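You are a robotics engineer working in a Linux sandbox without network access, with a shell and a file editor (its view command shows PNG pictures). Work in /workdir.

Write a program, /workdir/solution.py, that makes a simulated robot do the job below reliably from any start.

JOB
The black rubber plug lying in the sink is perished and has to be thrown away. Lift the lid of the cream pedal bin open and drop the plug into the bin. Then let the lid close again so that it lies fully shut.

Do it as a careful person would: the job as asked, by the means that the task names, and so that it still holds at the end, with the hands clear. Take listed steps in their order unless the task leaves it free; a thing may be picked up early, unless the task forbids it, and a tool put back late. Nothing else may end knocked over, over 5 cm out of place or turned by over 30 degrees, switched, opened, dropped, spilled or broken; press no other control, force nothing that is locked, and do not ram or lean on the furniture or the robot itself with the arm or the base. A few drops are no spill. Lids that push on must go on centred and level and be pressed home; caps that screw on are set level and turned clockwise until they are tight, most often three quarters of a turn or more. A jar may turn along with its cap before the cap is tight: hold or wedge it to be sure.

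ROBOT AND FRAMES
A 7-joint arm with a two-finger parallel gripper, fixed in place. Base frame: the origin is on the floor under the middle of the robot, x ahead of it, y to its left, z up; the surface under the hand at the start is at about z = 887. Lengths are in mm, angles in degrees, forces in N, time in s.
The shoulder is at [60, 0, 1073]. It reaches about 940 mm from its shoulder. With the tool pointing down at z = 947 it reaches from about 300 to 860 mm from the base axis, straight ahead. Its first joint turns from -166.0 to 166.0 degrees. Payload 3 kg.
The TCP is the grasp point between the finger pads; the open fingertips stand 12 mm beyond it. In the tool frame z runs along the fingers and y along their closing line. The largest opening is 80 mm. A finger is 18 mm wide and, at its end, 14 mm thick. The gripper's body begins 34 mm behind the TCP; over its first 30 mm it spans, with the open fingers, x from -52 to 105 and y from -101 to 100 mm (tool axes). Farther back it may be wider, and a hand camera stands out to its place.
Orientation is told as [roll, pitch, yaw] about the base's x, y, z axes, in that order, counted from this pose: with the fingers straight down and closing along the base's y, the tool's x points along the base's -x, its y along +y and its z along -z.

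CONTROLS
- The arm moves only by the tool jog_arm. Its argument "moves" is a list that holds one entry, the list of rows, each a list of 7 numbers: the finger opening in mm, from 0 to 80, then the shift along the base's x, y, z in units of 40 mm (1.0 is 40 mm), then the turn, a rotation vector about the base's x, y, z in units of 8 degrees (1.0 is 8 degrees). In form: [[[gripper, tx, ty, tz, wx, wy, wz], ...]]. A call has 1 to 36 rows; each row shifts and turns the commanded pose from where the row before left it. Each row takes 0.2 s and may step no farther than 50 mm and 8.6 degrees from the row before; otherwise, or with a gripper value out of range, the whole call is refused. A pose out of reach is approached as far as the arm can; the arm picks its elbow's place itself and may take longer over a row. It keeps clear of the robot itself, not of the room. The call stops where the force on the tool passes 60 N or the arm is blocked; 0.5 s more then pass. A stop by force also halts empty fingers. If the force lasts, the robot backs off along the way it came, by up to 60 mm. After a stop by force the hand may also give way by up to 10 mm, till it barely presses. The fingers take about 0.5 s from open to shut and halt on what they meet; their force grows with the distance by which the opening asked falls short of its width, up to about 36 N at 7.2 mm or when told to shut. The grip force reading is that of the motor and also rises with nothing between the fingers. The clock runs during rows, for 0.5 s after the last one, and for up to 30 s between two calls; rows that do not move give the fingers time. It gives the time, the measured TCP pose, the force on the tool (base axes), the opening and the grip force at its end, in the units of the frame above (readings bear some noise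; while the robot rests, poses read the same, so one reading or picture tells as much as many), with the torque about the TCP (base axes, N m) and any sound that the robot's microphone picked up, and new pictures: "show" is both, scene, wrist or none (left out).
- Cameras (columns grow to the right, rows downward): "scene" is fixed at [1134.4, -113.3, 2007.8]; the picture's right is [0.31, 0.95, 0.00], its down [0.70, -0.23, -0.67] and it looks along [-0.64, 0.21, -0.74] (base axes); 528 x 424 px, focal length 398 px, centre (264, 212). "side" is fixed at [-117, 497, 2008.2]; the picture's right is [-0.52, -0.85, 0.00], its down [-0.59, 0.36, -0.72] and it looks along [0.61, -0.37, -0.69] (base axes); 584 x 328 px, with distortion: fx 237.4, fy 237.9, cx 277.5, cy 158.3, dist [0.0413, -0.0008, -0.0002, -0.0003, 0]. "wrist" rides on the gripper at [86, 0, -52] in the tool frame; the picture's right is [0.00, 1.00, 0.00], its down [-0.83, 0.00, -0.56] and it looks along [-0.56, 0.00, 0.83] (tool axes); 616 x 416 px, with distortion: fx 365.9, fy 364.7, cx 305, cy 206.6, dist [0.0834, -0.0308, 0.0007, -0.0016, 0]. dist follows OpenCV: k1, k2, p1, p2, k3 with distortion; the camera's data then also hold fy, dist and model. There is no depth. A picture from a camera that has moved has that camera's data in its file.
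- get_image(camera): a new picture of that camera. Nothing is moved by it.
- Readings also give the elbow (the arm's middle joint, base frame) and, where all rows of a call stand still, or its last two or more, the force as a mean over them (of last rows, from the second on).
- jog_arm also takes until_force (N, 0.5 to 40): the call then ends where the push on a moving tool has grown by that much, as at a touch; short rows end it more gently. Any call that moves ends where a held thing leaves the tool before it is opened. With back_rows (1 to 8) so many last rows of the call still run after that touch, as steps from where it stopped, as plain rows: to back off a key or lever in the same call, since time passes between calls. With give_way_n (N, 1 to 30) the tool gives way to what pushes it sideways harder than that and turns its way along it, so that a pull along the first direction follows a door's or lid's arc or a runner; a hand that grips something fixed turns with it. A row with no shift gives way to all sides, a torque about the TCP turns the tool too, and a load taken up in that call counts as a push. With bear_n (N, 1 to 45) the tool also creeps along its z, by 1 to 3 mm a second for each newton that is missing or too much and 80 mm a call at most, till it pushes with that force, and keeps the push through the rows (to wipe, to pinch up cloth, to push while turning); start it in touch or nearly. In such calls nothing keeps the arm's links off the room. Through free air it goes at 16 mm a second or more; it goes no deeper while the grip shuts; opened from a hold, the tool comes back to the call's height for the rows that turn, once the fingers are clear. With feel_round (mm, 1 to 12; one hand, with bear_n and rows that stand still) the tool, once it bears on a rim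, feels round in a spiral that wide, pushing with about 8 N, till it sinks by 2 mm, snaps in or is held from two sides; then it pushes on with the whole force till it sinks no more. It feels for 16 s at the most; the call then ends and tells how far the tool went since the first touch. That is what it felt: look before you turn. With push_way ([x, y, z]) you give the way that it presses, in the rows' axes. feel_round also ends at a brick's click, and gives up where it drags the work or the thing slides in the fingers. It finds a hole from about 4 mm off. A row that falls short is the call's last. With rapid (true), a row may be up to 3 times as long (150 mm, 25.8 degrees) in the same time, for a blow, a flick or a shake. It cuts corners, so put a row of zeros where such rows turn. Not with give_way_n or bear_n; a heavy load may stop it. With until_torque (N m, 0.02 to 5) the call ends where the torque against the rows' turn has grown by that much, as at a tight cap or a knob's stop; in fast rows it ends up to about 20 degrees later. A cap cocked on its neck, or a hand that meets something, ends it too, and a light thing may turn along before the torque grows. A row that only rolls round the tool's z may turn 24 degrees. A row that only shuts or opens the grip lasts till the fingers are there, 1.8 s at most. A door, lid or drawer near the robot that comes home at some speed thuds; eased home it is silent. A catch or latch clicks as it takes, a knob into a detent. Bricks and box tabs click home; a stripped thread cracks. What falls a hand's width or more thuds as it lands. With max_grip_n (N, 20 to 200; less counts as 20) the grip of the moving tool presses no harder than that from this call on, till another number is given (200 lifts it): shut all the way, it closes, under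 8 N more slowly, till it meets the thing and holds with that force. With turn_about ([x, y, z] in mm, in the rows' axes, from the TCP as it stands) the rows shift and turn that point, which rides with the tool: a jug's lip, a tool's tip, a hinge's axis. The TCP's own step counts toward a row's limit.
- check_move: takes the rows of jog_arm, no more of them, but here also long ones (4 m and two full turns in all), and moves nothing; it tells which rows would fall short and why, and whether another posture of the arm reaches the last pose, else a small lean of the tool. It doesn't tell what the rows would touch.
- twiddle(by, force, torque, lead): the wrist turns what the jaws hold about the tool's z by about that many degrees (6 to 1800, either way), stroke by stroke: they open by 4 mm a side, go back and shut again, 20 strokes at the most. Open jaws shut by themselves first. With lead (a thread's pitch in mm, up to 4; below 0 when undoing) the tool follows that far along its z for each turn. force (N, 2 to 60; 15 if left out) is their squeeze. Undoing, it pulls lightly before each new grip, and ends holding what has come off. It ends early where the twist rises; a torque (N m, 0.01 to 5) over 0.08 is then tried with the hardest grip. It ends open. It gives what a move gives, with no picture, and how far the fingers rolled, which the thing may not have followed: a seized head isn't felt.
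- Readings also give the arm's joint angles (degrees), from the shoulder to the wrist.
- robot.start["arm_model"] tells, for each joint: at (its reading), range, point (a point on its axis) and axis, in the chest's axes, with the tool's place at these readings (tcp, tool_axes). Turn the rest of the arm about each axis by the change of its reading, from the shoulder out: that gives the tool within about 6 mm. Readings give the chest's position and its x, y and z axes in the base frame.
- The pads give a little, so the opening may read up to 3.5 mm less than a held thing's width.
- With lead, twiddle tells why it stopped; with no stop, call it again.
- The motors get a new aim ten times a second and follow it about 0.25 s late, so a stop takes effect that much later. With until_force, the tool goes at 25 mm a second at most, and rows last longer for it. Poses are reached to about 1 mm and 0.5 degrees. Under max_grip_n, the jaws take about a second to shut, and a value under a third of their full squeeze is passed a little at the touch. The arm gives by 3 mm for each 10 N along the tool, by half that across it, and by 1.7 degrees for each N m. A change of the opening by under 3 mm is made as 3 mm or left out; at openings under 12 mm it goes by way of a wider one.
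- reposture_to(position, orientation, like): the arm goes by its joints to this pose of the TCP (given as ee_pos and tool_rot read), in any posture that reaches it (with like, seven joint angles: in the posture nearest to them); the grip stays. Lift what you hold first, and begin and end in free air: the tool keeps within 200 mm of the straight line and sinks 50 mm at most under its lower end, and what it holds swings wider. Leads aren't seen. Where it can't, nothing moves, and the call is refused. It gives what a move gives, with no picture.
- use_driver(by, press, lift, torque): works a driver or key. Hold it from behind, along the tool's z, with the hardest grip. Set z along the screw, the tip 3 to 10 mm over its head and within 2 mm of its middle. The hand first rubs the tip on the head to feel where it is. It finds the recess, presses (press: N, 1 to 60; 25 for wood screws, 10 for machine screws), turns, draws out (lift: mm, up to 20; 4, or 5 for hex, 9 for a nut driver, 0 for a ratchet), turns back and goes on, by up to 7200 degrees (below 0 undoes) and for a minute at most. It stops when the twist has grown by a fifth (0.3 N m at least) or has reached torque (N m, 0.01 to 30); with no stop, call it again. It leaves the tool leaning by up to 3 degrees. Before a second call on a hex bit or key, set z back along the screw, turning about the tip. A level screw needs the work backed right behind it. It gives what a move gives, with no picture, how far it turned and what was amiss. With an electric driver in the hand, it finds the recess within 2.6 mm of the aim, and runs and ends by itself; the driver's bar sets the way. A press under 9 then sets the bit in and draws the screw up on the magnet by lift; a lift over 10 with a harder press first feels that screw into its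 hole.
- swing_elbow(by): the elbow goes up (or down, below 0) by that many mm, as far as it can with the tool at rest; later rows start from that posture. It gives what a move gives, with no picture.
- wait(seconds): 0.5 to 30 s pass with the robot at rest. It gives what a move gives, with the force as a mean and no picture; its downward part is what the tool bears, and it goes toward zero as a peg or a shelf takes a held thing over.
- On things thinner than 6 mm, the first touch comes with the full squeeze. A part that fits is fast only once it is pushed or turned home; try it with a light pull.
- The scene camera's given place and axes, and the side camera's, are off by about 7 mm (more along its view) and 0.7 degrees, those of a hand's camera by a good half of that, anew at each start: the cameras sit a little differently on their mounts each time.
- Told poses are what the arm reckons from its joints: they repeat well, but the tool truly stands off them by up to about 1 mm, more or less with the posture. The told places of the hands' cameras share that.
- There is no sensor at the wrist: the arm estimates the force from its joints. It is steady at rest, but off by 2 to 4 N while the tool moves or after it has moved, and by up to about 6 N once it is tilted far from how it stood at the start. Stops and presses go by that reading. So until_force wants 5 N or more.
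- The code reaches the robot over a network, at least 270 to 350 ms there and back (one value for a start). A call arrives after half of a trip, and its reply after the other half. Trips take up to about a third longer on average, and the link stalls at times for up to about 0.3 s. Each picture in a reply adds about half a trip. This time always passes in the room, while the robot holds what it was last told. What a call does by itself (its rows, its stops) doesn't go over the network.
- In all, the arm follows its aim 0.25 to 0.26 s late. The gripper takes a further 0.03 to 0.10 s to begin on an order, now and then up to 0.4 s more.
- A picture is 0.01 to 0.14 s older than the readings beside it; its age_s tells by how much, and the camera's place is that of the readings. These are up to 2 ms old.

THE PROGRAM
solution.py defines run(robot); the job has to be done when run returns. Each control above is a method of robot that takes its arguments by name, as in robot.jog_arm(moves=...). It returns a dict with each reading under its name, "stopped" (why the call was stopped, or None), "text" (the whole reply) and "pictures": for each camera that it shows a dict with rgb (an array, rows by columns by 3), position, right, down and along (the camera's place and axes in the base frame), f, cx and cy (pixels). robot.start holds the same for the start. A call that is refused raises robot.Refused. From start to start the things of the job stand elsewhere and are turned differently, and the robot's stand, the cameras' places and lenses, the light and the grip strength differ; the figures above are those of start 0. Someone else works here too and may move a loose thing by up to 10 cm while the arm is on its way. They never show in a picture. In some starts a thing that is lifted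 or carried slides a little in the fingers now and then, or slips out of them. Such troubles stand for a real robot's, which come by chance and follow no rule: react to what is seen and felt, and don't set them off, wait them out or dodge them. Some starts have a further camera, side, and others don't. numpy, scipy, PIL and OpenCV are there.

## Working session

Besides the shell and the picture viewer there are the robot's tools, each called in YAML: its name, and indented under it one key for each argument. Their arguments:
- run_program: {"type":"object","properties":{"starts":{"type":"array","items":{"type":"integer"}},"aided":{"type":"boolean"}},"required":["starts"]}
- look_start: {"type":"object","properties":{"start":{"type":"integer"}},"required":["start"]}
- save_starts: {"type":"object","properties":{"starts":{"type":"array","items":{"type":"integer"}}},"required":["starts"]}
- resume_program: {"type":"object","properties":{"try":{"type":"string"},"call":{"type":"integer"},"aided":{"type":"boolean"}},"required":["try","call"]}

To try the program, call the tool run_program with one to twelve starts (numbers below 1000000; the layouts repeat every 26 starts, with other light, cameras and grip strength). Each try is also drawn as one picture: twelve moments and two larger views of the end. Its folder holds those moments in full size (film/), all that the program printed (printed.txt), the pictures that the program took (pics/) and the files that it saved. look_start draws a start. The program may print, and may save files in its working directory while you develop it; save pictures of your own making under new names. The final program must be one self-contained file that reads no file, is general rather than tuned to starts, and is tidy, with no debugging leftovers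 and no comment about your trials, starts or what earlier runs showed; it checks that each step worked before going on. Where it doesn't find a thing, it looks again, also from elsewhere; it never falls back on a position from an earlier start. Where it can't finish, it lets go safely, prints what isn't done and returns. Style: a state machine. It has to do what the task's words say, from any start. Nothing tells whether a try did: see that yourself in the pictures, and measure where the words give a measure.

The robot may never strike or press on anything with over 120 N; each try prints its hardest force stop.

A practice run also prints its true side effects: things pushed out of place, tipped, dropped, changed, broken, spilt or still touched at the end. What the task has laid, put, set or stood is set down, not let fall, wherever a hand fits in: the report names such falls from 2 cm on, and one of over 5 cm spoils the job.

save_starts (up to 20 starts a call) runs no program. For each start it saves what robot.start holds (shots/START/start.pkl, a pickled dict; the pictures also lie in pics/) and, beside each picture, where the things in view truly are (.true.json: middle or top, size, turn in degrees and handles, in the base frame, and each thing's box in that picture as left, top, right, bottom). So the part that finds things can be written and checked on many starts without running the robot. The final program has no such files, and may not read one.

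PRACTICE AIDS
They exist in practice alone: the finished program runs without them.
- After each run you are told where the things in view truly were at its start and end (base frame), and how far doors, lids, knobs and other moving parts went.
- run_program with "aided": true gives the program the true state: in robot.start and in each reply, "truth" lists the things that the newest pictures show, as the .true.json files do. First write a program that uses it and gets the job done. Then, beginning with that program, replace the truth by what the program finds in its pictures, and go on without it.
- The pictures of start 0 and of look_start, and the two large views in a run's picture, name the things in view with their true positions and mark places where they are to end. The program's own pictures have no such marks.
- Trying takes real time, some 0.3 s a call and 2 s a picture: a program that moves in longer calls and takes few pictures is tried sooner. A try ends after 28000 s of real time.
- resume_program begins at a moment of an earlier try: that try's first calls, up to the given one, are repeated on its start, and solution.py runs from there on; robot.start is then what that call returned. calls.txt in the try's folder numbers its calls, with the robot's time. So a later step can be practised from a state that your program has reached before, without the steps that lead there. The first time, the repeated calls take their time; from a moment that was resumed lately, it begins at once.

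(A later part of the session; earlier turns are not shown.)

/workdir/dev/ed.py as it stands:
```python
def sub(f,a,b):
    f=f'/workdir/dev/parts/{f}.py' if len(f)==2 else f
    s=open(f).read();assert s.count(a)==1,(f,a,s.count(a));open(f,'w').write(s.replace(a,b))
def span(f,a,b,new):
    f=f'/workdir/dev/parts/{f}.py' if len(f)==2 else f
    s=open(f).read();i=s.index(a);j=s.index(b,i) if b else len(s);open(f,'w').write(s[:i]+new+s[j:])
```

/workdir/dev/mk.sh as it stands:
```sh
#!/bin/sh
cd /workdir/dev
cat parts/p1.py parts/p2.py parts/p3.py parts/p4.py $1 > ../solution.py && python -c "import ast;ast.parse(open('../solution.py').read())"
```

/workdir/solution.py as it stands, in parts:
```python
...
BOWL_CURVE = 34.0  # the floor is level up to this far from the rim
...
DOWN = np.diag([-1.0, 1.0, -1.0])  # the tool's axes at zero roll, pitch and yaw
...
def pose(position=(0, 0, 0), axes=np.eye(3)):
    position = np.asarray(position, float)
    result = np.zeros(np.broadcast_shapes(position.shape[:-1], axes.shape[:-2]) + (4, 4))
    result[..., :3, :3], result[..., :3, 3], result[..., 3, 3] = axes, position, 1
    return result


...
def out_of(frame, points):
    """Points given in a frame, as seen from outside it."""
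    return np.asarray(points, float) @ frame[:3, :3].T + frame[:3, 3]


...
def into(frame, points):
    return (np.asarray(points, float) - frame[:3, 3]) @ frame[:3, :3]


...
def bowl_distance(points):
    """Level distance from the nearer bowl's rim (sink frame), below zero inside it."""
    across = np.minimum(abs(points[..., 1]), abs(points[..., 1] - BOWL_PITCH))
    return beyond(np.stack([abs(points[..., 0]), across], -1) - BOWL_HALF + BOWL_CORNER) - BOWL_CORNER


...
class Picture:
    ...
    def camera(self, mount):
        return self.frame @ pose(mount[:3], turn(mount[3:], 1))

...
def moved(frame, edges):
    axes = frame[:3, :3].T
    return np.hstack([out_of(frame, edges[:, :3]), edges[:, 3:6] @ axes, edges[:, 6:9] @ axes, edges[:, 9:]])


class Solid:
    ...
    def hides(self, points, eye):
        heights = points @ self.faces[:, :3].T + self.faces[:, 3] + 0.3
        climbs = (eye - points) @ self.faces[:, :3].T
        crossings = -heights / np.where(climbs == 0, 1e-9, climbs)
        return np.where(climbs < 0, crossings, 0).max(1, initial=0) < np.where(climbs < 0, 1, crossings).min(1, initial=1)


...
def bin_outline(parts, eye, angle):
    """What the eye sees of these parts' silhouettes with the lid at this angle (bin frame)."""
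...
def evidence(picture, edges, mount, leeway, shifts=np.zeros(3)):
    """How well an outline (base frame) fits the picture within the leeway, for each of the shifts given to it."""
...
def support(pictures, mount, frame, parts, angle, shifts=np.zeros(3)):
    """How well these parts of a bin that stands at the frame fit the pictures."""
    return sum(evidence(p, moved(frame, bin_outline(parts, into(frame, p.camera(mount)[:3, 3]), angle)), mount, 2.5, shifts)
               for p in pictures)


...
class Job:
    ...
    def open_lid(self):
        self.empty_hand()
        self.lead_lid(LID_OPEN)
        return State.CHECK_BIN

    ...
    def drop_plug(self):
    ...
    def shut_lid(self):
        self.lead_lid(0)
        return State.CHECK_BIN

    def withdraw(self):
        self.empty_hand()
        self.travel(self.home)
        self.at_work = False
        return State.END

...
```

```bash
cd /workdir && cat dev/parts/p3.py
```

```text
# ---------------------------------------------------------------------------- arm model

def link_frames(joints):
    """Poses of the seven links and of the tool, for joint readings of shape (..., 7)."""
    angles = np.radians(joints * JOINT_SIGN + JOINT_ZERO)
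    cos, sin = np.cos(angles)[..., None], np.sin(angles)[..., None]
    frames = np.empty(angles.shape[:-1] + (8, 4, 4))
    frame = np.broadcast_to(pose(SHOULDER), frames[..., 0, :, :].shape)
    for k, link in enumerate(LINKS):
        frame = (frame.reshape(-1, 4) @ link).reshape(frame.shape)
        if k < 7:
            x, y, c, s = frame[..., 0], frame[..., 1], cos[..., k, :], sin[..., k, :]
            frame[..., 0], frame[..., 1] = x * c + y * s, y * c - x * s
        frames[..., k, :, :] = frame
    return frames


def tool_pose(joints):
    return link_frames(joints)[..., 7, :, :]


def pose_gap(start, end):
    """The shift and the rotation vector (degrees) that lead from one pose to another."""
    rotation = end[..., :3, :3] @ np.swapaxes(start[..., :3, :3], -1, -2)
    sine = (rotation - np.swapaxes(rotation, -1, -2))[..., [2, 0, 1], [1, 2, 0]] / 2
    angle = np.arctan2(length(sine), (np.trace(rotation, axis1=-2, axis2=-1) - 1) / 2)
    return end[..., :3, 3] - start[..., :3, 3], unit(sine) * np.degrees(angle)[..., None]


def solve(joints, goal, rounds):
    """Bring the tool to the goal with the least joint motion, as the arm itself does.

    Gives the joints and whether they reach the goal.
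    """
    for _ in range(rounds):
        frames = link_frames(joints)
        shift, spin = pose_gap(frames[..., 7, :, :], goal)
        axes = frames[..., :7, :3, 2] * JOINT_SIGN[:, None]
        levers = (frames[..., 7:, :3, 3] - frames[..., :7, :3, 3]) / 1000
        effect = np.concatenate([np.cross(axes, levers), axes], -1)
        wanted = np.concatenate([shift / 1000, np.radians(spin)], -1)[..., None]
        step = effect @ np.linalg.solve(np.swapaxes(effect, -1, -2) @ effect + 5e-5 * np.eye(6), wanted)
        step = np.degrees(step[..., 0])
        step /= np.maximum(abs(step).max(-1, keepdims=True) / 25, 1)
        joints = np.clip(joints + step, *JOINT_RANGE)
    shift, spin = pose_gap(tool_pose(joints), goal)
    return joints, (length(shift) < 1.5) & (length(spin) < 1)


def finger_balls(opening):
    return np.array([(0, side * (opening / 2 + out), z, radius)
                     for side in (-1, 1) for out, z, radius in ((7, 2, 14), (13, -20, 18))])


def self_clearance(centres):
    """How far the arm's balls stay from each other, from the robot's column and from its mast."""
    gaps = [rod_distance(centres, *rod) - BALL_RADII for rod in MAST]
    outer = BALL_LINKS >= 4
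    gaps.append(rod_distance(centres[..., outer, :], *COLUMN) - BALL_RADII[outer])
    first, second = SELF_PAIRS
    gaps.append(length(centres[..., first, :] - centres[..., second, :]) - BALL_RADII[first] - BALL_RADII[second])
    return np.concatenate(gaps, -1).min(-1)


class Room:
    """Where the sink unit and the bin stand, and how far the lid is open."""

    SPOTS = grid(np.arange(-210, 211, 3), np.arange(-210, 211, 3), [0]).reshape(-1, 3)

    def __init__(self, sink, bin_frame, lid):
        self.sink, self.bin, self.lid = sink, bin_frame, lid

    def furniture_distance(self, points):
        points = into(self.sink, points)
        height = points[..., 2]
        inside = -bowl_distance(points) + np.minimum(height, 0) * 0.03  # the bowls taper
        hollow = BOWL_FILLET - beyond(BOWL_FILLET - np.stack([inside, height + BOWL_DEPTH], -1))
        hollow = np.where((height > 0) & (inside > 0), np.hypot(height, inside), hollow)
        block = box_distance(points, np.append(WORKTOP_LOW, -1000), np.append(WORKTOP_HIGH, 5))
        return np.min([np.maximum(block, hollow)] + [box_distance(points, *box) for box in FIXED_BOXES]
                      + [rod_distance(points, *rod) for rod in TAP_RODS], 0)

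    def bin_distance(self, points, lid):
        points = into(self.bin, points)
        on_lid = into(lid_swing(lid), points)
        return np.min([drum_distance(points, BIN_RADIUS, 0, BIN_HEIGHT + 2), box_distance(points, *PEDAL),
                       box_distance(points, *HINGE_BLOCK), box_distance(on_lid, *TAB)]
                      + [drum_distance(on_lid, radius, LID_FOOT, top + 4) for radius, top in LID_PROFILE[1:-1]], 0)

    def distance(self, points, lid):
        return np.minimum(self.furniture_distance(points), self.bin_distance(points, lid))

    def clearance(self, joints, tool_balls, lid):
        """The least gap round the arm and the further balls that ride on its tool."""
        frames = link_frames(joints)
        centres = np.concatenate([carried(frames[..., k, :, :], balls[:, :3])
                                  for k, balls in [*BALLS.items(), (7, tool_balls)]], -2)
        gaps = self.distance(centres, lid) - np.append(BALL_RADII, tool_balls[:, 3])
        return np.minimum(gaps.min(-1), self_clearance(centres[..., :len(BALL_RADII), :]))

    def resting_spots(self, middle):
        """A fine grid of the spots round this one (sink frame), on its level, where a thing can lie."""
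        spots = middle + self.SPOTS
        spots = out_of(self.sink, spots[bowl_distance(spots) < -BOWL_CURVE if middle[2] < 0 else bowl_distance(spots) > 0])
        return spots[(self.over_worktop(spots) > 0) & (length(into(self.bin, spots)) > BIN_RADIUS + 20)]

    def bin_spots(self):
        """The same for the bin's floor."""
        return out_of(self.bin, self.SPOTS[length(self.SPOTS) < BODY_RADIUS - 20] + Z * FOOT_TOP)

    def over_worktop(self, points):
        """How far inside the worktop's edge points are, seen from above."""
        return -box_distance(into(self.sink, points)[..., :2], WORKTOP_LOW, WORKTOP_HIGH)


# ---------------------------------------------------------------------------- planning

def shortfall(value, wanted):
    return np.maximum(1 - value / wanted, 0) ** 2


class Stroke:
    """Tool poses to be passed in turn, the joints at the first, and the numbers that shaped them."""

    def __init__(self, poses, joints, choice):
        self.poses, self.joints, self.choice = poses, joints, choice


class Planner:
    """Picks strokes and routes by trying many at random on the arm's model."""

    NO_BALLS = np.zeros((0, 4))
    WANTED_GAP = 28.0
    LEAST_GAP = 4.0
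    FINE = 40.0

    def __init__(self, room, random):
        self.room, self.random = room, random

    def rate(self, poses, seeds, cost, tool_balls, lids):
        """The first joints and the full cost of each stroke, with a fine for each pose it doesn't get to."""
        first, gap, slack = seeds.copy(), np.full(len(cost), np.inf), np.full(len(cost), np.inf)
        cost, alive = cost + self.FINE * len(lids), np.argsort(cost)[:len(cost) * 3 // 4]
        joints = seeds[alive]
        for k, lid in enumerate(lids):
            before = joints
            joints, reached = solve(joints, poses[alive, k], 3 if k else 20)
            if k:
                reached &= abs(joints - before).max(1) < 30
                cost[alive] += length(joints - before) / 400
            else:
                first[alive] = joints
            alive, joints = alive[reached], joints[reached]
            slack[alive] = np.minimum(slack[alive], abs(joints[:, None] - JOINT_RANGE).min((1, 2)))
            gap[alive] = np.minimum(gap[alive], self.room.clearance(joints, tool_balls, lid))
            clear = (gap[alive] > self.LEAST_GAP) & (slack[alive] > 4)
            alive, joints = alive[clear], joints[clear]
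            cost[alive] -= self.FINE
        cost += (first[:, 2] / 130) ** 2 + 3 * link_frames(first)[:, 3, 2, 2] ** 2  # the arm likes its elbow up
        return first, cost + 5 * shortfall(gap, self.WANTED_GAP) + 4 * shortfall(slack, 24)

    def stroke(self, joints, shape, ranges, tool_balls=NO_BALLS, lids=None, tries=1500):
        """The best stroke of a family: shape(choices) gives poses and costs for choices in the ranges."""
        for effort in (1, 4):
            stroke, cost = self.evolve(joints, shape, ranges, tool_balls, lids, tries * effort)
            if cost < self.FINE:
                return stroke
        raise Snag('no posture of the arm reaches there')

    def evolve(self, joints, shape, ranges, tool_balls, lids, tries):
        """Draw strokes at random, and vary the best of them less and less."""
        low, high = np.array(ranges, float).T
        choices = self.random.uniform(low, high, (tries, len(low)))
        poses, cost = shape(choices)
        lids = np.full(poses.shape[1], self.room.lid) if lids is None else lids
        seeds = self.random.uniform(*SEED_RANGE, (tries, 7))
        seeds[:, 0] += bearing(poses[:, 0, :3, 3] - SHOULDER)
        seeds[::4] = joints
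        for spread, kept in ((0.15, 60), (0.12, 40), (0.09, 25), (0.06, 15), (0.04, 8), (0.02, 4), (0, 1)):
            first, total = self.rate(poses, seeds, cost, tool_balls, lids)
            best = np.argsort(total + length(first - joints) / 300)[:kept]
            parents = np.resize(best, tries // 5)
            jitter = spread * (np.arange(len(parents)) >= kept)[:, None]
            choices = choices[parents] + jitter * (high - low) * self.random.normal(size=(len(parents), len(low)))
            choices = np.clip(choices, low, high)
            seeds = first[parents] + jitter * 150 * self.random.normal(size=(len(parents), 7))
            poses, cost = shape(choices)
        return Stroke(poses[0], seeds[0], choices[0]), total[best[0]]

    def route(self, start, goal, tool_balls, loaded):
        """Postures that lead to the goal in straight joint moves. A load stays over the worktop."""
        def gaps(joints):
            gap = self.room.clearance(joints, tool_balls, self.room.lid)
            if loaded:
                tool = tool_pose(joints)
                gap = np.min([gap, self.room.over_worktop(tool[:, :3, 3]) - 40, -100 * tool[:, 2, 2]], 0)
            return gap

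        ends = np.array([start, goal])
        end_gaps = gaps(ends)

        def is_clear(a, b):
            way = np.linspace(a, b, int(length(b - a) / 1.5) + 2)
            needed = np.minimum((end_gaps - 2 + 0.4 * length(way[:, None] - ends)).min(1), self.WANTED_GAP)
            return (gaps(way) >= needed).all()

        if is_clear(start, goal):
            return [goal]
        for count, spread in ((150, 15), (400, 28), (800, 45)):
            nodes = start + self.random.uniform(-0.2, 1.2, (count, 1)).clip(0, 1) * (goal - start)
            nodes += self.random.normal(size=(count, 7)) * self.random.uniform(0.3, 1, (count, 1)) * spread
            nodes = np.clip(nodes, JOINT_RANGE[0] + 12, JOINT_RANGE[1] - 12)
            nodes = np.vstack([ends, nodes[gaps(nodes) > self.WANTED_GAP + 10]])
            costs = length(nodes[:, None] - nodes) + 15
            for _ in range(count):
                totals, previous = dijkstra(costs, indices=1, return_predecessors=True)
                if np.isinf(totals[0]):
                    break
                chain = [0]
                while chain[-1] != 1:
                    chain.append(previous[chain[-1]])
                blocked = next(((a, b) for a, b in zip(chain, chain[1:]) if not is_clear(nodes[a], nodes[b])), None)
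                if blocked is None:
                    return list(nodes[chain[1:]])
                costs[blocked] = costs[blocked[::-1]] = np.inf
        raise Snag('no clear way leads there')

    def view(self, joints, target, wanted, leeway, tool_balls):
        """A pose that aims the camera at the target from about the wanted bearing, elevation and distance."""
        def shape(choices):
            side, elevation, distance = (wanted + choices[:, :3] * leeway).T
            axes = turn(Z, side) @ turn(Y, -90 - elevation) @ turn(Z, choices[:, 3])
            eye = target - axes[..., 2] * distance[:, None]
            tool = pose(eye, axes @ turn(X, -6)) @ np.linalg.inv(CAMERA)
            return tool[:, None], (choices[:, :3] ** 2).sum(1)
        return self.stroke(joints, shape, [(-2, 2)] * 3 + [(-180, 180)], tool_balls, tries=600)

    def lid_stroke(self, joints, start, end):
        """Fingers round the tab, along the lid's arc and off again. The choice begins with their opening."""
        angles = lid_angles(start, end)
        ranges = [(26, 76), (-1, 1), (0, 45 * (end < start)),
                  (-82, 82), (-12, 20), (-12, 12), (-22, 22),
                  (-100, 100), (-40, 75), (-55, 55), (-22, 22)]
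        return self.stroke(joints, lambda choices: lid_poses(self.room.bin, angles, choices), ranges,
                           lids=np.r_[start, angles, end, end], tries=3000)

    def pick_stroke(self, joints, plug):
        """From above the worktop down to the plug."""
        ranges = [(-180, 180), (-45, 60), (-12, 12), (-150, 150), (-150, 150)]
        return self.stroke(joints, lambda choices: pick_poses(plug, self.room.sink[2, 3], choices), ranges,
                           np.array([(0, 0, -25, 15)]), tries=2500)

    def drop_stroke(self, joints):
        """From above the open bin down into its mouth."""
        def shape(choices):
            yaw, side, lean, x, y, height = choices.T
            axes = turn(Z, side) @ turn(Y, lean) @ turn(Z, yaw) @ DOWN
            place = np.stack([x, y, BIN_HEIGHT + height], -1) - axes[..., 2] * 18
            back = unit(Z - axes[..., 2])
            poses = np.stack([self.room.bin @ pose(place + back * rise, axes) for rise in (130, 65, 0)], 1)
            load = carried(poses[:, 0], LOAD_BALLS[:, :3])
            free = (self.room.distance(load, self.room.lid) - LOAD_BALLS[:, 3]).min(1) > 20
            return poses, (lean / 40) ** 2 + (x * x + y * y) / 1500 + height / 40 + self.FINE * ~free
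        return self.stroke(joints, shape, [(-180, 180), (-180, 180), (0, 60), (-20, 35), (-30, 30), (0, 110)])


def pick_poses(plug, worktop, choices):
    """Ways down to the plug's knob, and their costs. Overturned, it is taken across its disc or by its raised edge."""
    yaw, pitch, roll, x, y = choices.T
    axes, normal = turn(Z, yaw) @ turn(Y, pitch) @ turn(X, roll) @ DOWN, plug[:3, 2]
    skew = abs(axes[..., 1] @ normal)
    misfit, grasp = (6 * skew) ** 2, np.tile(out_of(plug, Z * KNOB_GRIP), (len(choices), 1))
    if normal[2] < 0:
        by_edge = 2 + (6 * (skew - length(normal[:2]))) ** 2
        grasp = plug[:3, 3] + unit(Z - normal * normal[2]) * 20 * (by_edge < misfit)[:, None]
        misfit = np.minimum(misfit, by_edge)
    cost = misfit + ((pitch - 10) / 30) ** 2 + (roll / 20) ** 2 + (x * x + y * y) / 150 ** 2
    hover = grasp + unit(Z - 2 * axes[..., 2]) * 45
    top = np.stack([hover[:, 0] + x, hover[:, 1] + y, np.maximum(worktop + 90, grasp[:, 2] + 170)], -1)
    return np.stack([pose(place, axes) for place in [*np.linspace(top, hover, 8), grasp]], 1), cost


def lid_angles(start, end):
    return np.linspace(start, end, int(abs(end - start) / 5) + 3)


def lid_poses(bin_frame, angles, choices):
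    """Tool poses that lead the lid through the angles with its tab between the fingers, and their costs.

    A choice is the opening, the side that the camera is on, how much deeper the fingers go in at
    the top, and then the tool's bearing, lag and lean and its place along the tab, once with the
    lid shut and once with it upright. The lower finger bears the lid; the upper one pulls it over.
    """
    opening, flip = choices[:, :1, None], np.where(choices[:, 1:2] > 0, 90, -90)
    share = angles[:, None] / 90
    side, lag, lean, along = np.moveaxis(choices[:, None, 3:7] * (1 - share) + choices[:, None, 7:] * share, -1, 0)
    axes = turn(Y, lag) @ turn(X, lean) @ turn(Z, side) @ turn(Y, -90) @ turn(Z, flip)
    across = axes[..., 1] * np.sign(axes[..., 2:, 1])
    face = carried(pose(Y * along[..., None], axes), grid([-9, 0, 9], [0], np.arange(0, -43, -3)).reshape(-1, 3))
    finger = np.concatenate([face, face - across[..., None, :] * 14 * (share[..., None] < 0.15)], -2)
    outside = (np.sqrt(np.maximum((BIN_RADIUS + 6) ** 2 - finger[..., 1] ** 2, 0)) - finger[..., 0]).max(-1)
    shift = X * (outside - choices[:, 2:3] * np.clip((angles - 10) / 70, 0, 1))[..., None]
    lower = face + shift[..., None, :]
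    upper = lower + (across * opening)[..., None, :]

    def over_tab(points):
        return np.minimum(TAB[1, 0] - points[..., 0], TAB[1, 1] - abs(points[..., 1]))

    top = np.maximum(np.interp(length(upper[..., :2]) - 3, *LID_PROFILE.T, right=0), (over_tab(upper) > -2) * TAB[1, 2])
    bottom = np.where(length(lower[..., :2]) < BIN_RADIUS, LID_FOOT, np.where(over_tab(lower) > -1, TAB[0, 2], 999))
    bearing_height = (bottom - lower[..., 2]).min(-1)
    play = bearing_height - (top - upper[..., 2]).max(-1)

    place = Y * along[..., None] + shift + across * opening / 2 - axes[..., 2] * PAD_TIP + Z * bearing_height[..., None]
    swing = bin_frame @ lid_swing(angles)
    arc = swing @ pose(place, axes)
    loose = swing @ pose(place - Z * np.minimum(play / 2, 11)[..., None], axes)
    clear = loose @ pose(-Z * 45)
    poses = np.concatenate([clear[:, :1], loose[:, :1], arc[:, 1:], loose[:, -1:], clear[:, -1:]], 1)

    tilt = np.degrees(np.arccos(np.minimum(across[..., 2], 1)))
    room, hold = (play * across[..., 2]).min(1), over_tab(lower).max(-1).min(1)
    cost = ((tilt.max(1) / 45) ** 2 + (abs(side).max(1) / 90) ** 2 + (choices[:, 4:7] ** 2).sum(1) / 400
            + choices[:, 0] / 60 + choices[:, 2] / 60)
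    if angles[-1] < angles[0]:
        pulled = angles > angles[0] - 40
        hold = np.minimum(hold, over_tab(upper).max(-1)[:, pulled].min(1))
        cost += np.minimum(play[:, pulled].max(1) / 50, 2) ** 2
    cost += 6 * shortfall(room, 22) + 20 * shortfall(hold, 13)
    return poses, cost + Planner.FINE * ((room < 9) | (hold < 8))
```

```bash
cd /workdir && cat dev/parts/p4.py
```

```text
# ---------------------------------------------------------------------------- the arm

class Arm:
    """The robot's controls and its newest readings. A move that is stopped raises Snag."""

    ROWS = 36

    def __init__(self, robot):
        self.robot, self.opening = robot, FULL_OPENING
        self.read(robot.start)

    def read(self, reply):
        self.pose = pose(reply['ee_pos'], Rotation.from_euler('xyz', reply['tool_rot'], degrees=True).as_matrix() @ DOWN)
        self.joints, self.width = np.array(reply['joint angles'], float), reply['grip_width']

    def call(self, control, **arguments):
        reply = control(**arguments)
        self.read(reply)
        if reply['stopped']:
            raise Snag(f"the arm stopped: {reply['stopped']}")

    @property
    def loaded(self):
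        return self.opening == 0 and self.width > 1

    def picture(self):
        return Picture(self.robot.get_image(camera='wrist')['pictures']['wrist'], self.width, self.loaded)

    def grip(self, opening):
        self.opening = float(opening)
        self.call(self.robot.jog_arm, moves=[[[self.opening, 0, 0, 0, 0, 0, 0]] * 3], show='none')

    def follow(self, poses, step=40.0, **options):
        """Move the tool straight from pose to pose, by the given step a row at most."""
        way = [self.pose]
        for goal in poses:
            start = way[-1]
            shift, spin = pose_gap(start, goal)
            shares = np.linspace(0, 1, int(max(length(shift) / step, length(spin) / 7)) + 2)[1:]
            way += list(pose(start[:3, 3] + shares[:, None] * shift, turn(spin, shares) @ start[:3, :3]))
        for first in range(1, len(way), self.ROWS):
            part = np.array([self.pose, *way[first:first + self.ROWS]])
            shift, spin = pose_gap(part[:-1], part[1:])
            rows = np.column_stack([np.full(len(shift), self.opening), shift / 40, spin / 8])
            self.call(self.robot.jog_arm, moves=[rows.tolist()], show='none', **options)
            shift, spin = pose_gap(self.pose, part[-1])
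            if length(shift) > 6 or length(spin) > 3:
                raise Snag('the arm fell short')

    def feel_along(self, poses):
        """Follow the poses slowly, as far as the first touch."""
        with contextlib.suppress(Snag):
            self.follow(poses, 25, until_force=10)

    def back_along(self, poses):
        """From wherever the tool has got to in a stroke, back to its start."""
        for _ in range(3):
            nearest = length(poses[:, :3, 3] - self.pose[:3, 3]).argmin()
            with contextlib.suppress(Snag):
                return self.follow(poses[max(nearest - 1, 0)::-1], 20)
        raise Snag('the way back is blocked')

    def repose(self, joints):
        """A short straight move of the joints."""
        goal = tool_pose(joints)
        try:
            self.call(self.robot.reposture_to, position=goal[:3, 3].tolist(), like=joints.tolist(),
                      orientation=Rotation.from_matrix(goal[:3, :3] @ DOWN).as_euler('xyz', degrees=True).tolist())
        except self.robot.Refused:
            self.follow(tool_pose(np.linspace(self.joints, joints, 7)[1:]))


# ---------------------------------------------------------------------------- the job

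class State(enum.Enum):
    SURVEY = enum.auto()
    CHECK_BIN = enum.auto()
    OPEN_LID = enum.auto()
    FIND_PLUG = enum.auto()
    PICK_PLUG = enum.auto()
    DROP_PLUG = enum.auto()
    LOOK_IN_BIN = enum.auto()
    LEAVE_PLUG = enum.auto()
    SHUT_LID = enum.auto()
    WITHDRAW = enum.auto()
    END = enum.auto()


def overview_pose(bearings):
    """High up and near the robot, above anything on the worktop, with the camera looking outward."""
    return pose(SHOULDER, turn(Z, bearings)) @ pose([270, 0, 427], turn(Y, 3) @ DOWN)


class Job:
    """The state machine. Each state is a method that gives the next state, or raises Snag."""

    def __init__(self, robot):
        self.arm, self.random = Arm(robot), np.random.default_rng(0)
        self.visits = collections.Counter()
        self.sight = self.room = self.planner = self.home = self.plug = self.pick = None
        self.binned = self.abandoned = self.shut = self.at_work = False

    def run(self):
        states = {  # what a state does, where a snag leads, how often it may be visited, and where it leads then
            State.SURVEY: (self.survey, State.SURVEY, 3, State.END),
            State.CHECK_BIN: (self.check_bin, State.CHECK_BIN, 30, State.WITHDRAW),
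            State.OPEN_LID: (self.open_lid, State.CHECK_BIN, 6, State.LEAVE_PLUG),
            State.FIND_PLUG: (self.find_plug, State.LOOK_IN_BIN, 12, State.LEAVE_PLUG),
            State.PICK_PLUG: (self.pick_plug, State.FIND_PLUG, 12, State.LEAVE_PLUG),
            State.DROP_PLUG: (self.drop_plug, State.CHECK_BIN, 8, State.LEAVE_PLUG),
            State.LOOK_IN_BIN: (self.look_in_bin, State.FIND_PLUG, 5, State.LEAVE_PLUG),
            State.LEAVE_PLUG: (self.leave_plug, State.LEAVE_PLUG, 3, State.WITHDRAW),
            State.SHUT_LID: (self.shut_lid, State.CHECK_BIN, 6, State.WITHDRAW),
            State.WITHDRAW: (self.withdraw, State.WITHDRAW, 3, State.END),
        }
        state = State.SURVEY
        while state is not State.END:
            action, after_snag, limit, after_limit = states[state]
            self.visits[state] += 1
            try:
                state = action() if self.visits[state] <= limit else after_limit
            except (Snag, self.arm.robot.Refused) as snag:
                print(f'{state.name}: {snag}')
                state = after_snag
        self.report()

    def report(self):
        undone = [what for done, what in ((self.binned, 'the plug has not been seen in the bin'),
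                                          (self.shut, 'the lid has not been seen to lie shut'),
                                          (not self.at_work, 'the arm has not been withdrawn')) if not done]
        print(f"Not done: {'; '.join(undone)}." if undone else 'Done: the plug lies in the bin and the lid is shut.')

    # ------------------------------------------------------------------------ states

    def survey(self):
        """Look over the sink unit from above, wider each time."""
        arm, visit, pictures = self.arm, self.visits[State.SURVEY], [self.arm.picture()]
        here = bearing(arm.pose[:3, 3] - SHOULDER)
        if visit == 1:
            arm.follow([pose(Z * 40) @ arm.pose, overview_pose(here)])
        for stop in np.linspace(1, -1, 3 + visit) * np.copysign(45 + 12 * visit, here):
            arm.follow(overview_pose(np.linspace(here, stop, int(abs(stop - here) / 6.5) + 2)[1:]))
            pictures.append(arm.picture())
            here = stop
        self.sight, self.home = Sight(pictures), arm.joints
        frame, lid = self.sight.find_bin(pictures, None, 0)
        self.room = Room(self.sight.sink, frame, lid)
        self.planner, self.at_work = Planner(self.room, self.random), True
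        return State.CHECK_BIN

    def check_bin(self):
        """Measure the bin and its lid from two sides, and choose what comes next."""
        room = self.room
        middle = bearing(room.bin[:3, 0] * 0.6 + unit((SHOULDER - room.bin[:3, 3]) * [1, 1, 0]))
        nearer = np.copysign(35, heading(middle + 90) @ (self.arm.pose[:3, 3] - room.bin[:3, 3]))
        target = out_of(room.bin, Z * (BIN_HEIGHT - 40 + 1.4 * room.lid))
        pictures = [self.look(target, [middle + side + self.random.uniform(-10, 10), 38, 420], [18, 14, 60])
                    for side in (nearer, -nearer)]
        room.bin, room.lid = self.sight.find_bin(pictures, room.bin, room.lid)
        room.sink, self.shut = self.sight.sink, room.lid < LID_SHUT
        if self.binned or self.abandoned:
            return State.WITHDRAW if self.shut else State.SHUT_LID
        if room.lid < LID_OPEN - 12:
            return State.OPEN_LID
        if self.arm.loaded:
            return State.DROP_PLUG
        return State.FIND_PLUG if self.pick is None else State.LOOK_IN_BIN

    def open_lid(self):
        self.empty_hand()
        self.lead_lid(LID_OPEN)
        return State.CHECK_BIN

    def find_plug(self):
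        """Look in the bowl, and then wherever the plug may have fallen."""
        if self.arm.loaded:
            return State.DROP_PLUG
        best = 0
        for place in np.array(PLUG_PLACES, float):
            with contextlib.suppress(Snag):  # some places may be out of reach
                picture = self.look(out_of(self.room.sink, place), [self.random.uniform(0, 360), 84, 480], [90, 8, 60])
                score, plug = self.sight.find_plug(picture, self.room.resting_spots(place))
                if score > best:
                    best, self.plug = score, plug
            if best > PLUG_SURE:
                break
        if best < PLUG_LIKELY:
            raise Snag('no plug is seen')
        return State.PICK_PLUG

    def pick_plug(self):
        """Go down to the plug in stages, looking at it after each, and lift it."""
        arm, pictures = self.arm, []
        stroke = self.planner.pick_stroke(arm.joints, self.plug)

        def aim():
            pictures.append(arm.picture())
            plug, share = self.sight.follow_plug(pictures, self.plug)
            if share > 0.45:
                grasp = stroke.poses[-1, :3, 3]
                stroke.poses = pose(out_of(plug, into(self.plug, grasp)) - grasp) @ stroke.poses
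                self.plug = plug
            return share

        arm.grip(46 if self.plug[2, 2] > 0 else FULL_OPENING)
        self.travel(stroke.joints)
        try:
            arm.follow(stroke.poses[1:5], 25)
            aim()
            arm.follow(stroke.poses[5:-1], 25)
            if aim() < 0.15:
                raise Snag("the plug isn't where it was seen")
            arm.feel_along(stroke.poses[-2:])
            aim()
            gap = pose_gap(arm.pose, stroke.poses[-1])[0]
            if length(gap[:2]) > 5 or abs(gap[2]) > 9:
                return State.PICK_PLUG  # it isn't between the fingers: plan anew for how it is seen to lie
            arm.grip(0)
            self.pick = stroke
        finally:
            arm.back_along(stroke.poses)
        if not arm.loaded:
            raise Snag('the fingers came up empty')
        return State.DROP_PLUG

    def drop_plug(self):
        arm = self.arm
        stroke = self.planner.drop_stroke(arm.joints)
        self.travel(stroke.joints)
        self.confirm(DRUM_PARTS)
        try:
            arm.follow(stroke.poses[1:], 20)
            if not arm.loaded:
                raise Snag('the plug has slipped out of the fingers')
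            arm.grip(FULL_OPENING)
        finally:
            arm.back_along(stroke.poses)
        return State.LOOK_IN_BIN

    def look_in_bin(self):
        """See that the plug lies on the bin's floor."""
        room = self.room
        for _ in range(2):
            wanted = [bearing(room.bin[:3, 0]) + self.random.uniform(-90, 90), 87, 480]
            picture = self.look(out_of(room.bin, Z * FOOT_TOP), wanted, [90, 4, 50])
            if self.sight.find_plug(picture, room.bin_spots())[0] > PLUG_DIM:
                self.binned = True
                return State.CHECK_BIN
        raise Snag('no plug is seen in the bin')

    def leave_plug(self):
        """Give up on the plug, so that only the lid is left to shut."""
        self.empty_hand()
        self.abandoned = True
        return State.CHECK_BIN

    def shut_lid(self):
        self.lead_lid(0)
        return State.CHECK_BIN

    def withdraw(self):
        self.empty_hand()
        self.travel(self.home)
        self.at_work = False
        return State.END

    # ------------------------------------------------------------------------ their parts

    def tool_balls(self):
        return LOAD_BALLS if self.arm.loaded else finger_balls(self.arm.opening)

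    def travel(self, goal):
        arm = self.arm
        for posture in self.planner.route(arm.joints, goal, self.tool_balls(), arm.loaded):
            for joints in np.linspace(arm.joints, posture, int(abs(posture - arm.joints).max() / 35) + 2)[1:]:
                arm.repose(joints)

    def look(self, target, wanted, leeway):
        self.travel(self.planner.view(self.arm.joints, target, wanted, leeway, self.tool_balls()).joints)
        return self.arm.picture()

    def confirm(self, parts):
        """Make sure from close by that these parts of the bin are still where they were seen."""
        room = self.room
        _, share = self.sight.follow_up([self.arm.picture()], room.bin, lambda eye: bin_outline(parts, eye, room.lid),
                                        [2, 2, 1, 0, 0])
        if share < 0.3:
            raise Snag("the bin or its lid isn't where it was seen")

    def lead_lid(self, end):
        """Take the tab between the open fingers and lead the lid to this angle, slowly at the last."""
        arm = self.arm
        stroke = self.planner.lid_stroke(arm.joints, self.room.lid, end)
        arm.grip(stroke.choice[0])
        self.travel(stroke.joints)
        self.confirm([DOME_PART, TAB_PART])
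        self.shut = False
        try:
            arm.follow(stroke.poses[:2], 10, until_force=12)
            arm.follow(stroke.poses[2:-3], 15)
            arm.follow(stroke.poses[-3:-2], 2)
        except Snag:
            arm.back_along(stroke.poses[:-2])
            raise
        self.room.lid = end
        arm.follow(stroke.poses[-2:-1], 2)
        arm.follow(stroke.poses[-1:], 10)

    def empty_hand(self):
        """If the plug is held, set it down where it was picked up."""
        arm = self.arm
        if arm.loaded:
            self.travel(self.pick.joints)
            try:
                arm.follow(self.pick.poses[1:-1], 20)
                arm.feel_along(self.pick.poses[-1:])
                arm.grip(min(arm.width + 30, FULL_OPENING))
            finally:
                arm.back_along(self.pick.poses)


def run(robot):
    Job(robot).run()
```

```bash
cd /workdir/dev && python - <<'E'
from ed import *
sub('p2',"""        return np.where(climbs < 0, crossings, 0).max(1, initial=0) < np.where(climbs < 0, 1, crossings).min(1, initial=1)
""","""        enters, leaves = np.where(climbs < 0, crossings, 0), np.where(climbs < 0, 1, crossings)
        return enters.max(1, initial=0) < leaves.min(1, initial=1)
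""")
sub('p2',"""    return sum(evidence(p, moved(frame, bin_outline(parts, into(frame, p.camera(mount)[:3, 3]), angle)), mount, 2.5, shifts)
               for p in pictures)
""","""    outlines = [bin_outline(parts, into(frame, p.camera(mount)[:3, 3]), angle) for p in pictures]
    return sum(evidence(p, moved(frame, edges), mount, 2.5, shifts) for p, edges in zip(pictures, outlines))
""")
sub('p3',"""        spots = out_of(self.sink, spots[bowl_distance(spots) < -BOWL_CURVE if middle[2] < 0 else bowl_distance(spots) > 0])
""","""        level = bowl_distance(spots) < -BOWL_CURVE if middle[2] < 0 else bowl_distance(spots) > 0
        spots = out_of(self.sink, spots[level])
""")
sub('p4',"""        self.pose = pose(reply['ee_pos'], Rotation.from_euler('xyz', reply['tool_rot'], degrees=True).as_matrix() @ DOWN)
""","""        axes = Rotation.from_euler('xyz', reply['tool_rot'], degrees=True).as_matrix() @ DOWN
        self.pose = pose(reply['ee_pos'], axes)
""")
sub('p4',"""    def open_lid(self):
""","""    def open_lid(self):
        \"\"\"Lift the lid by its tab until it stands by itself.\"\"\"
""")
sub('p4',"""    def drop_plug(self):
""","""    def drop_plug(self):
        \"\"\"Lower the plug into the bin's mouth and let it go.\"\"\"
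""")
sub('p4',"""    def shut_lid(self):
""","""    def shut_lid(self):
        \"\"\"Ease the lid down onto the rim.\"\"\"
""")
sub('p4',"""    def withdraw(self):
""","""    def withdraw(self):
        \"\"\"Take the empty hand up and away from everything.\"\"\"
""")
E
./mk.sh && awk 'length>120' ../solution.py; python -m pyflakes ../solution.py 2>&1 | head; wc -l ../solution.py
```

```text
python3.13: No module named pyflakes
1283 ../solution.py
```

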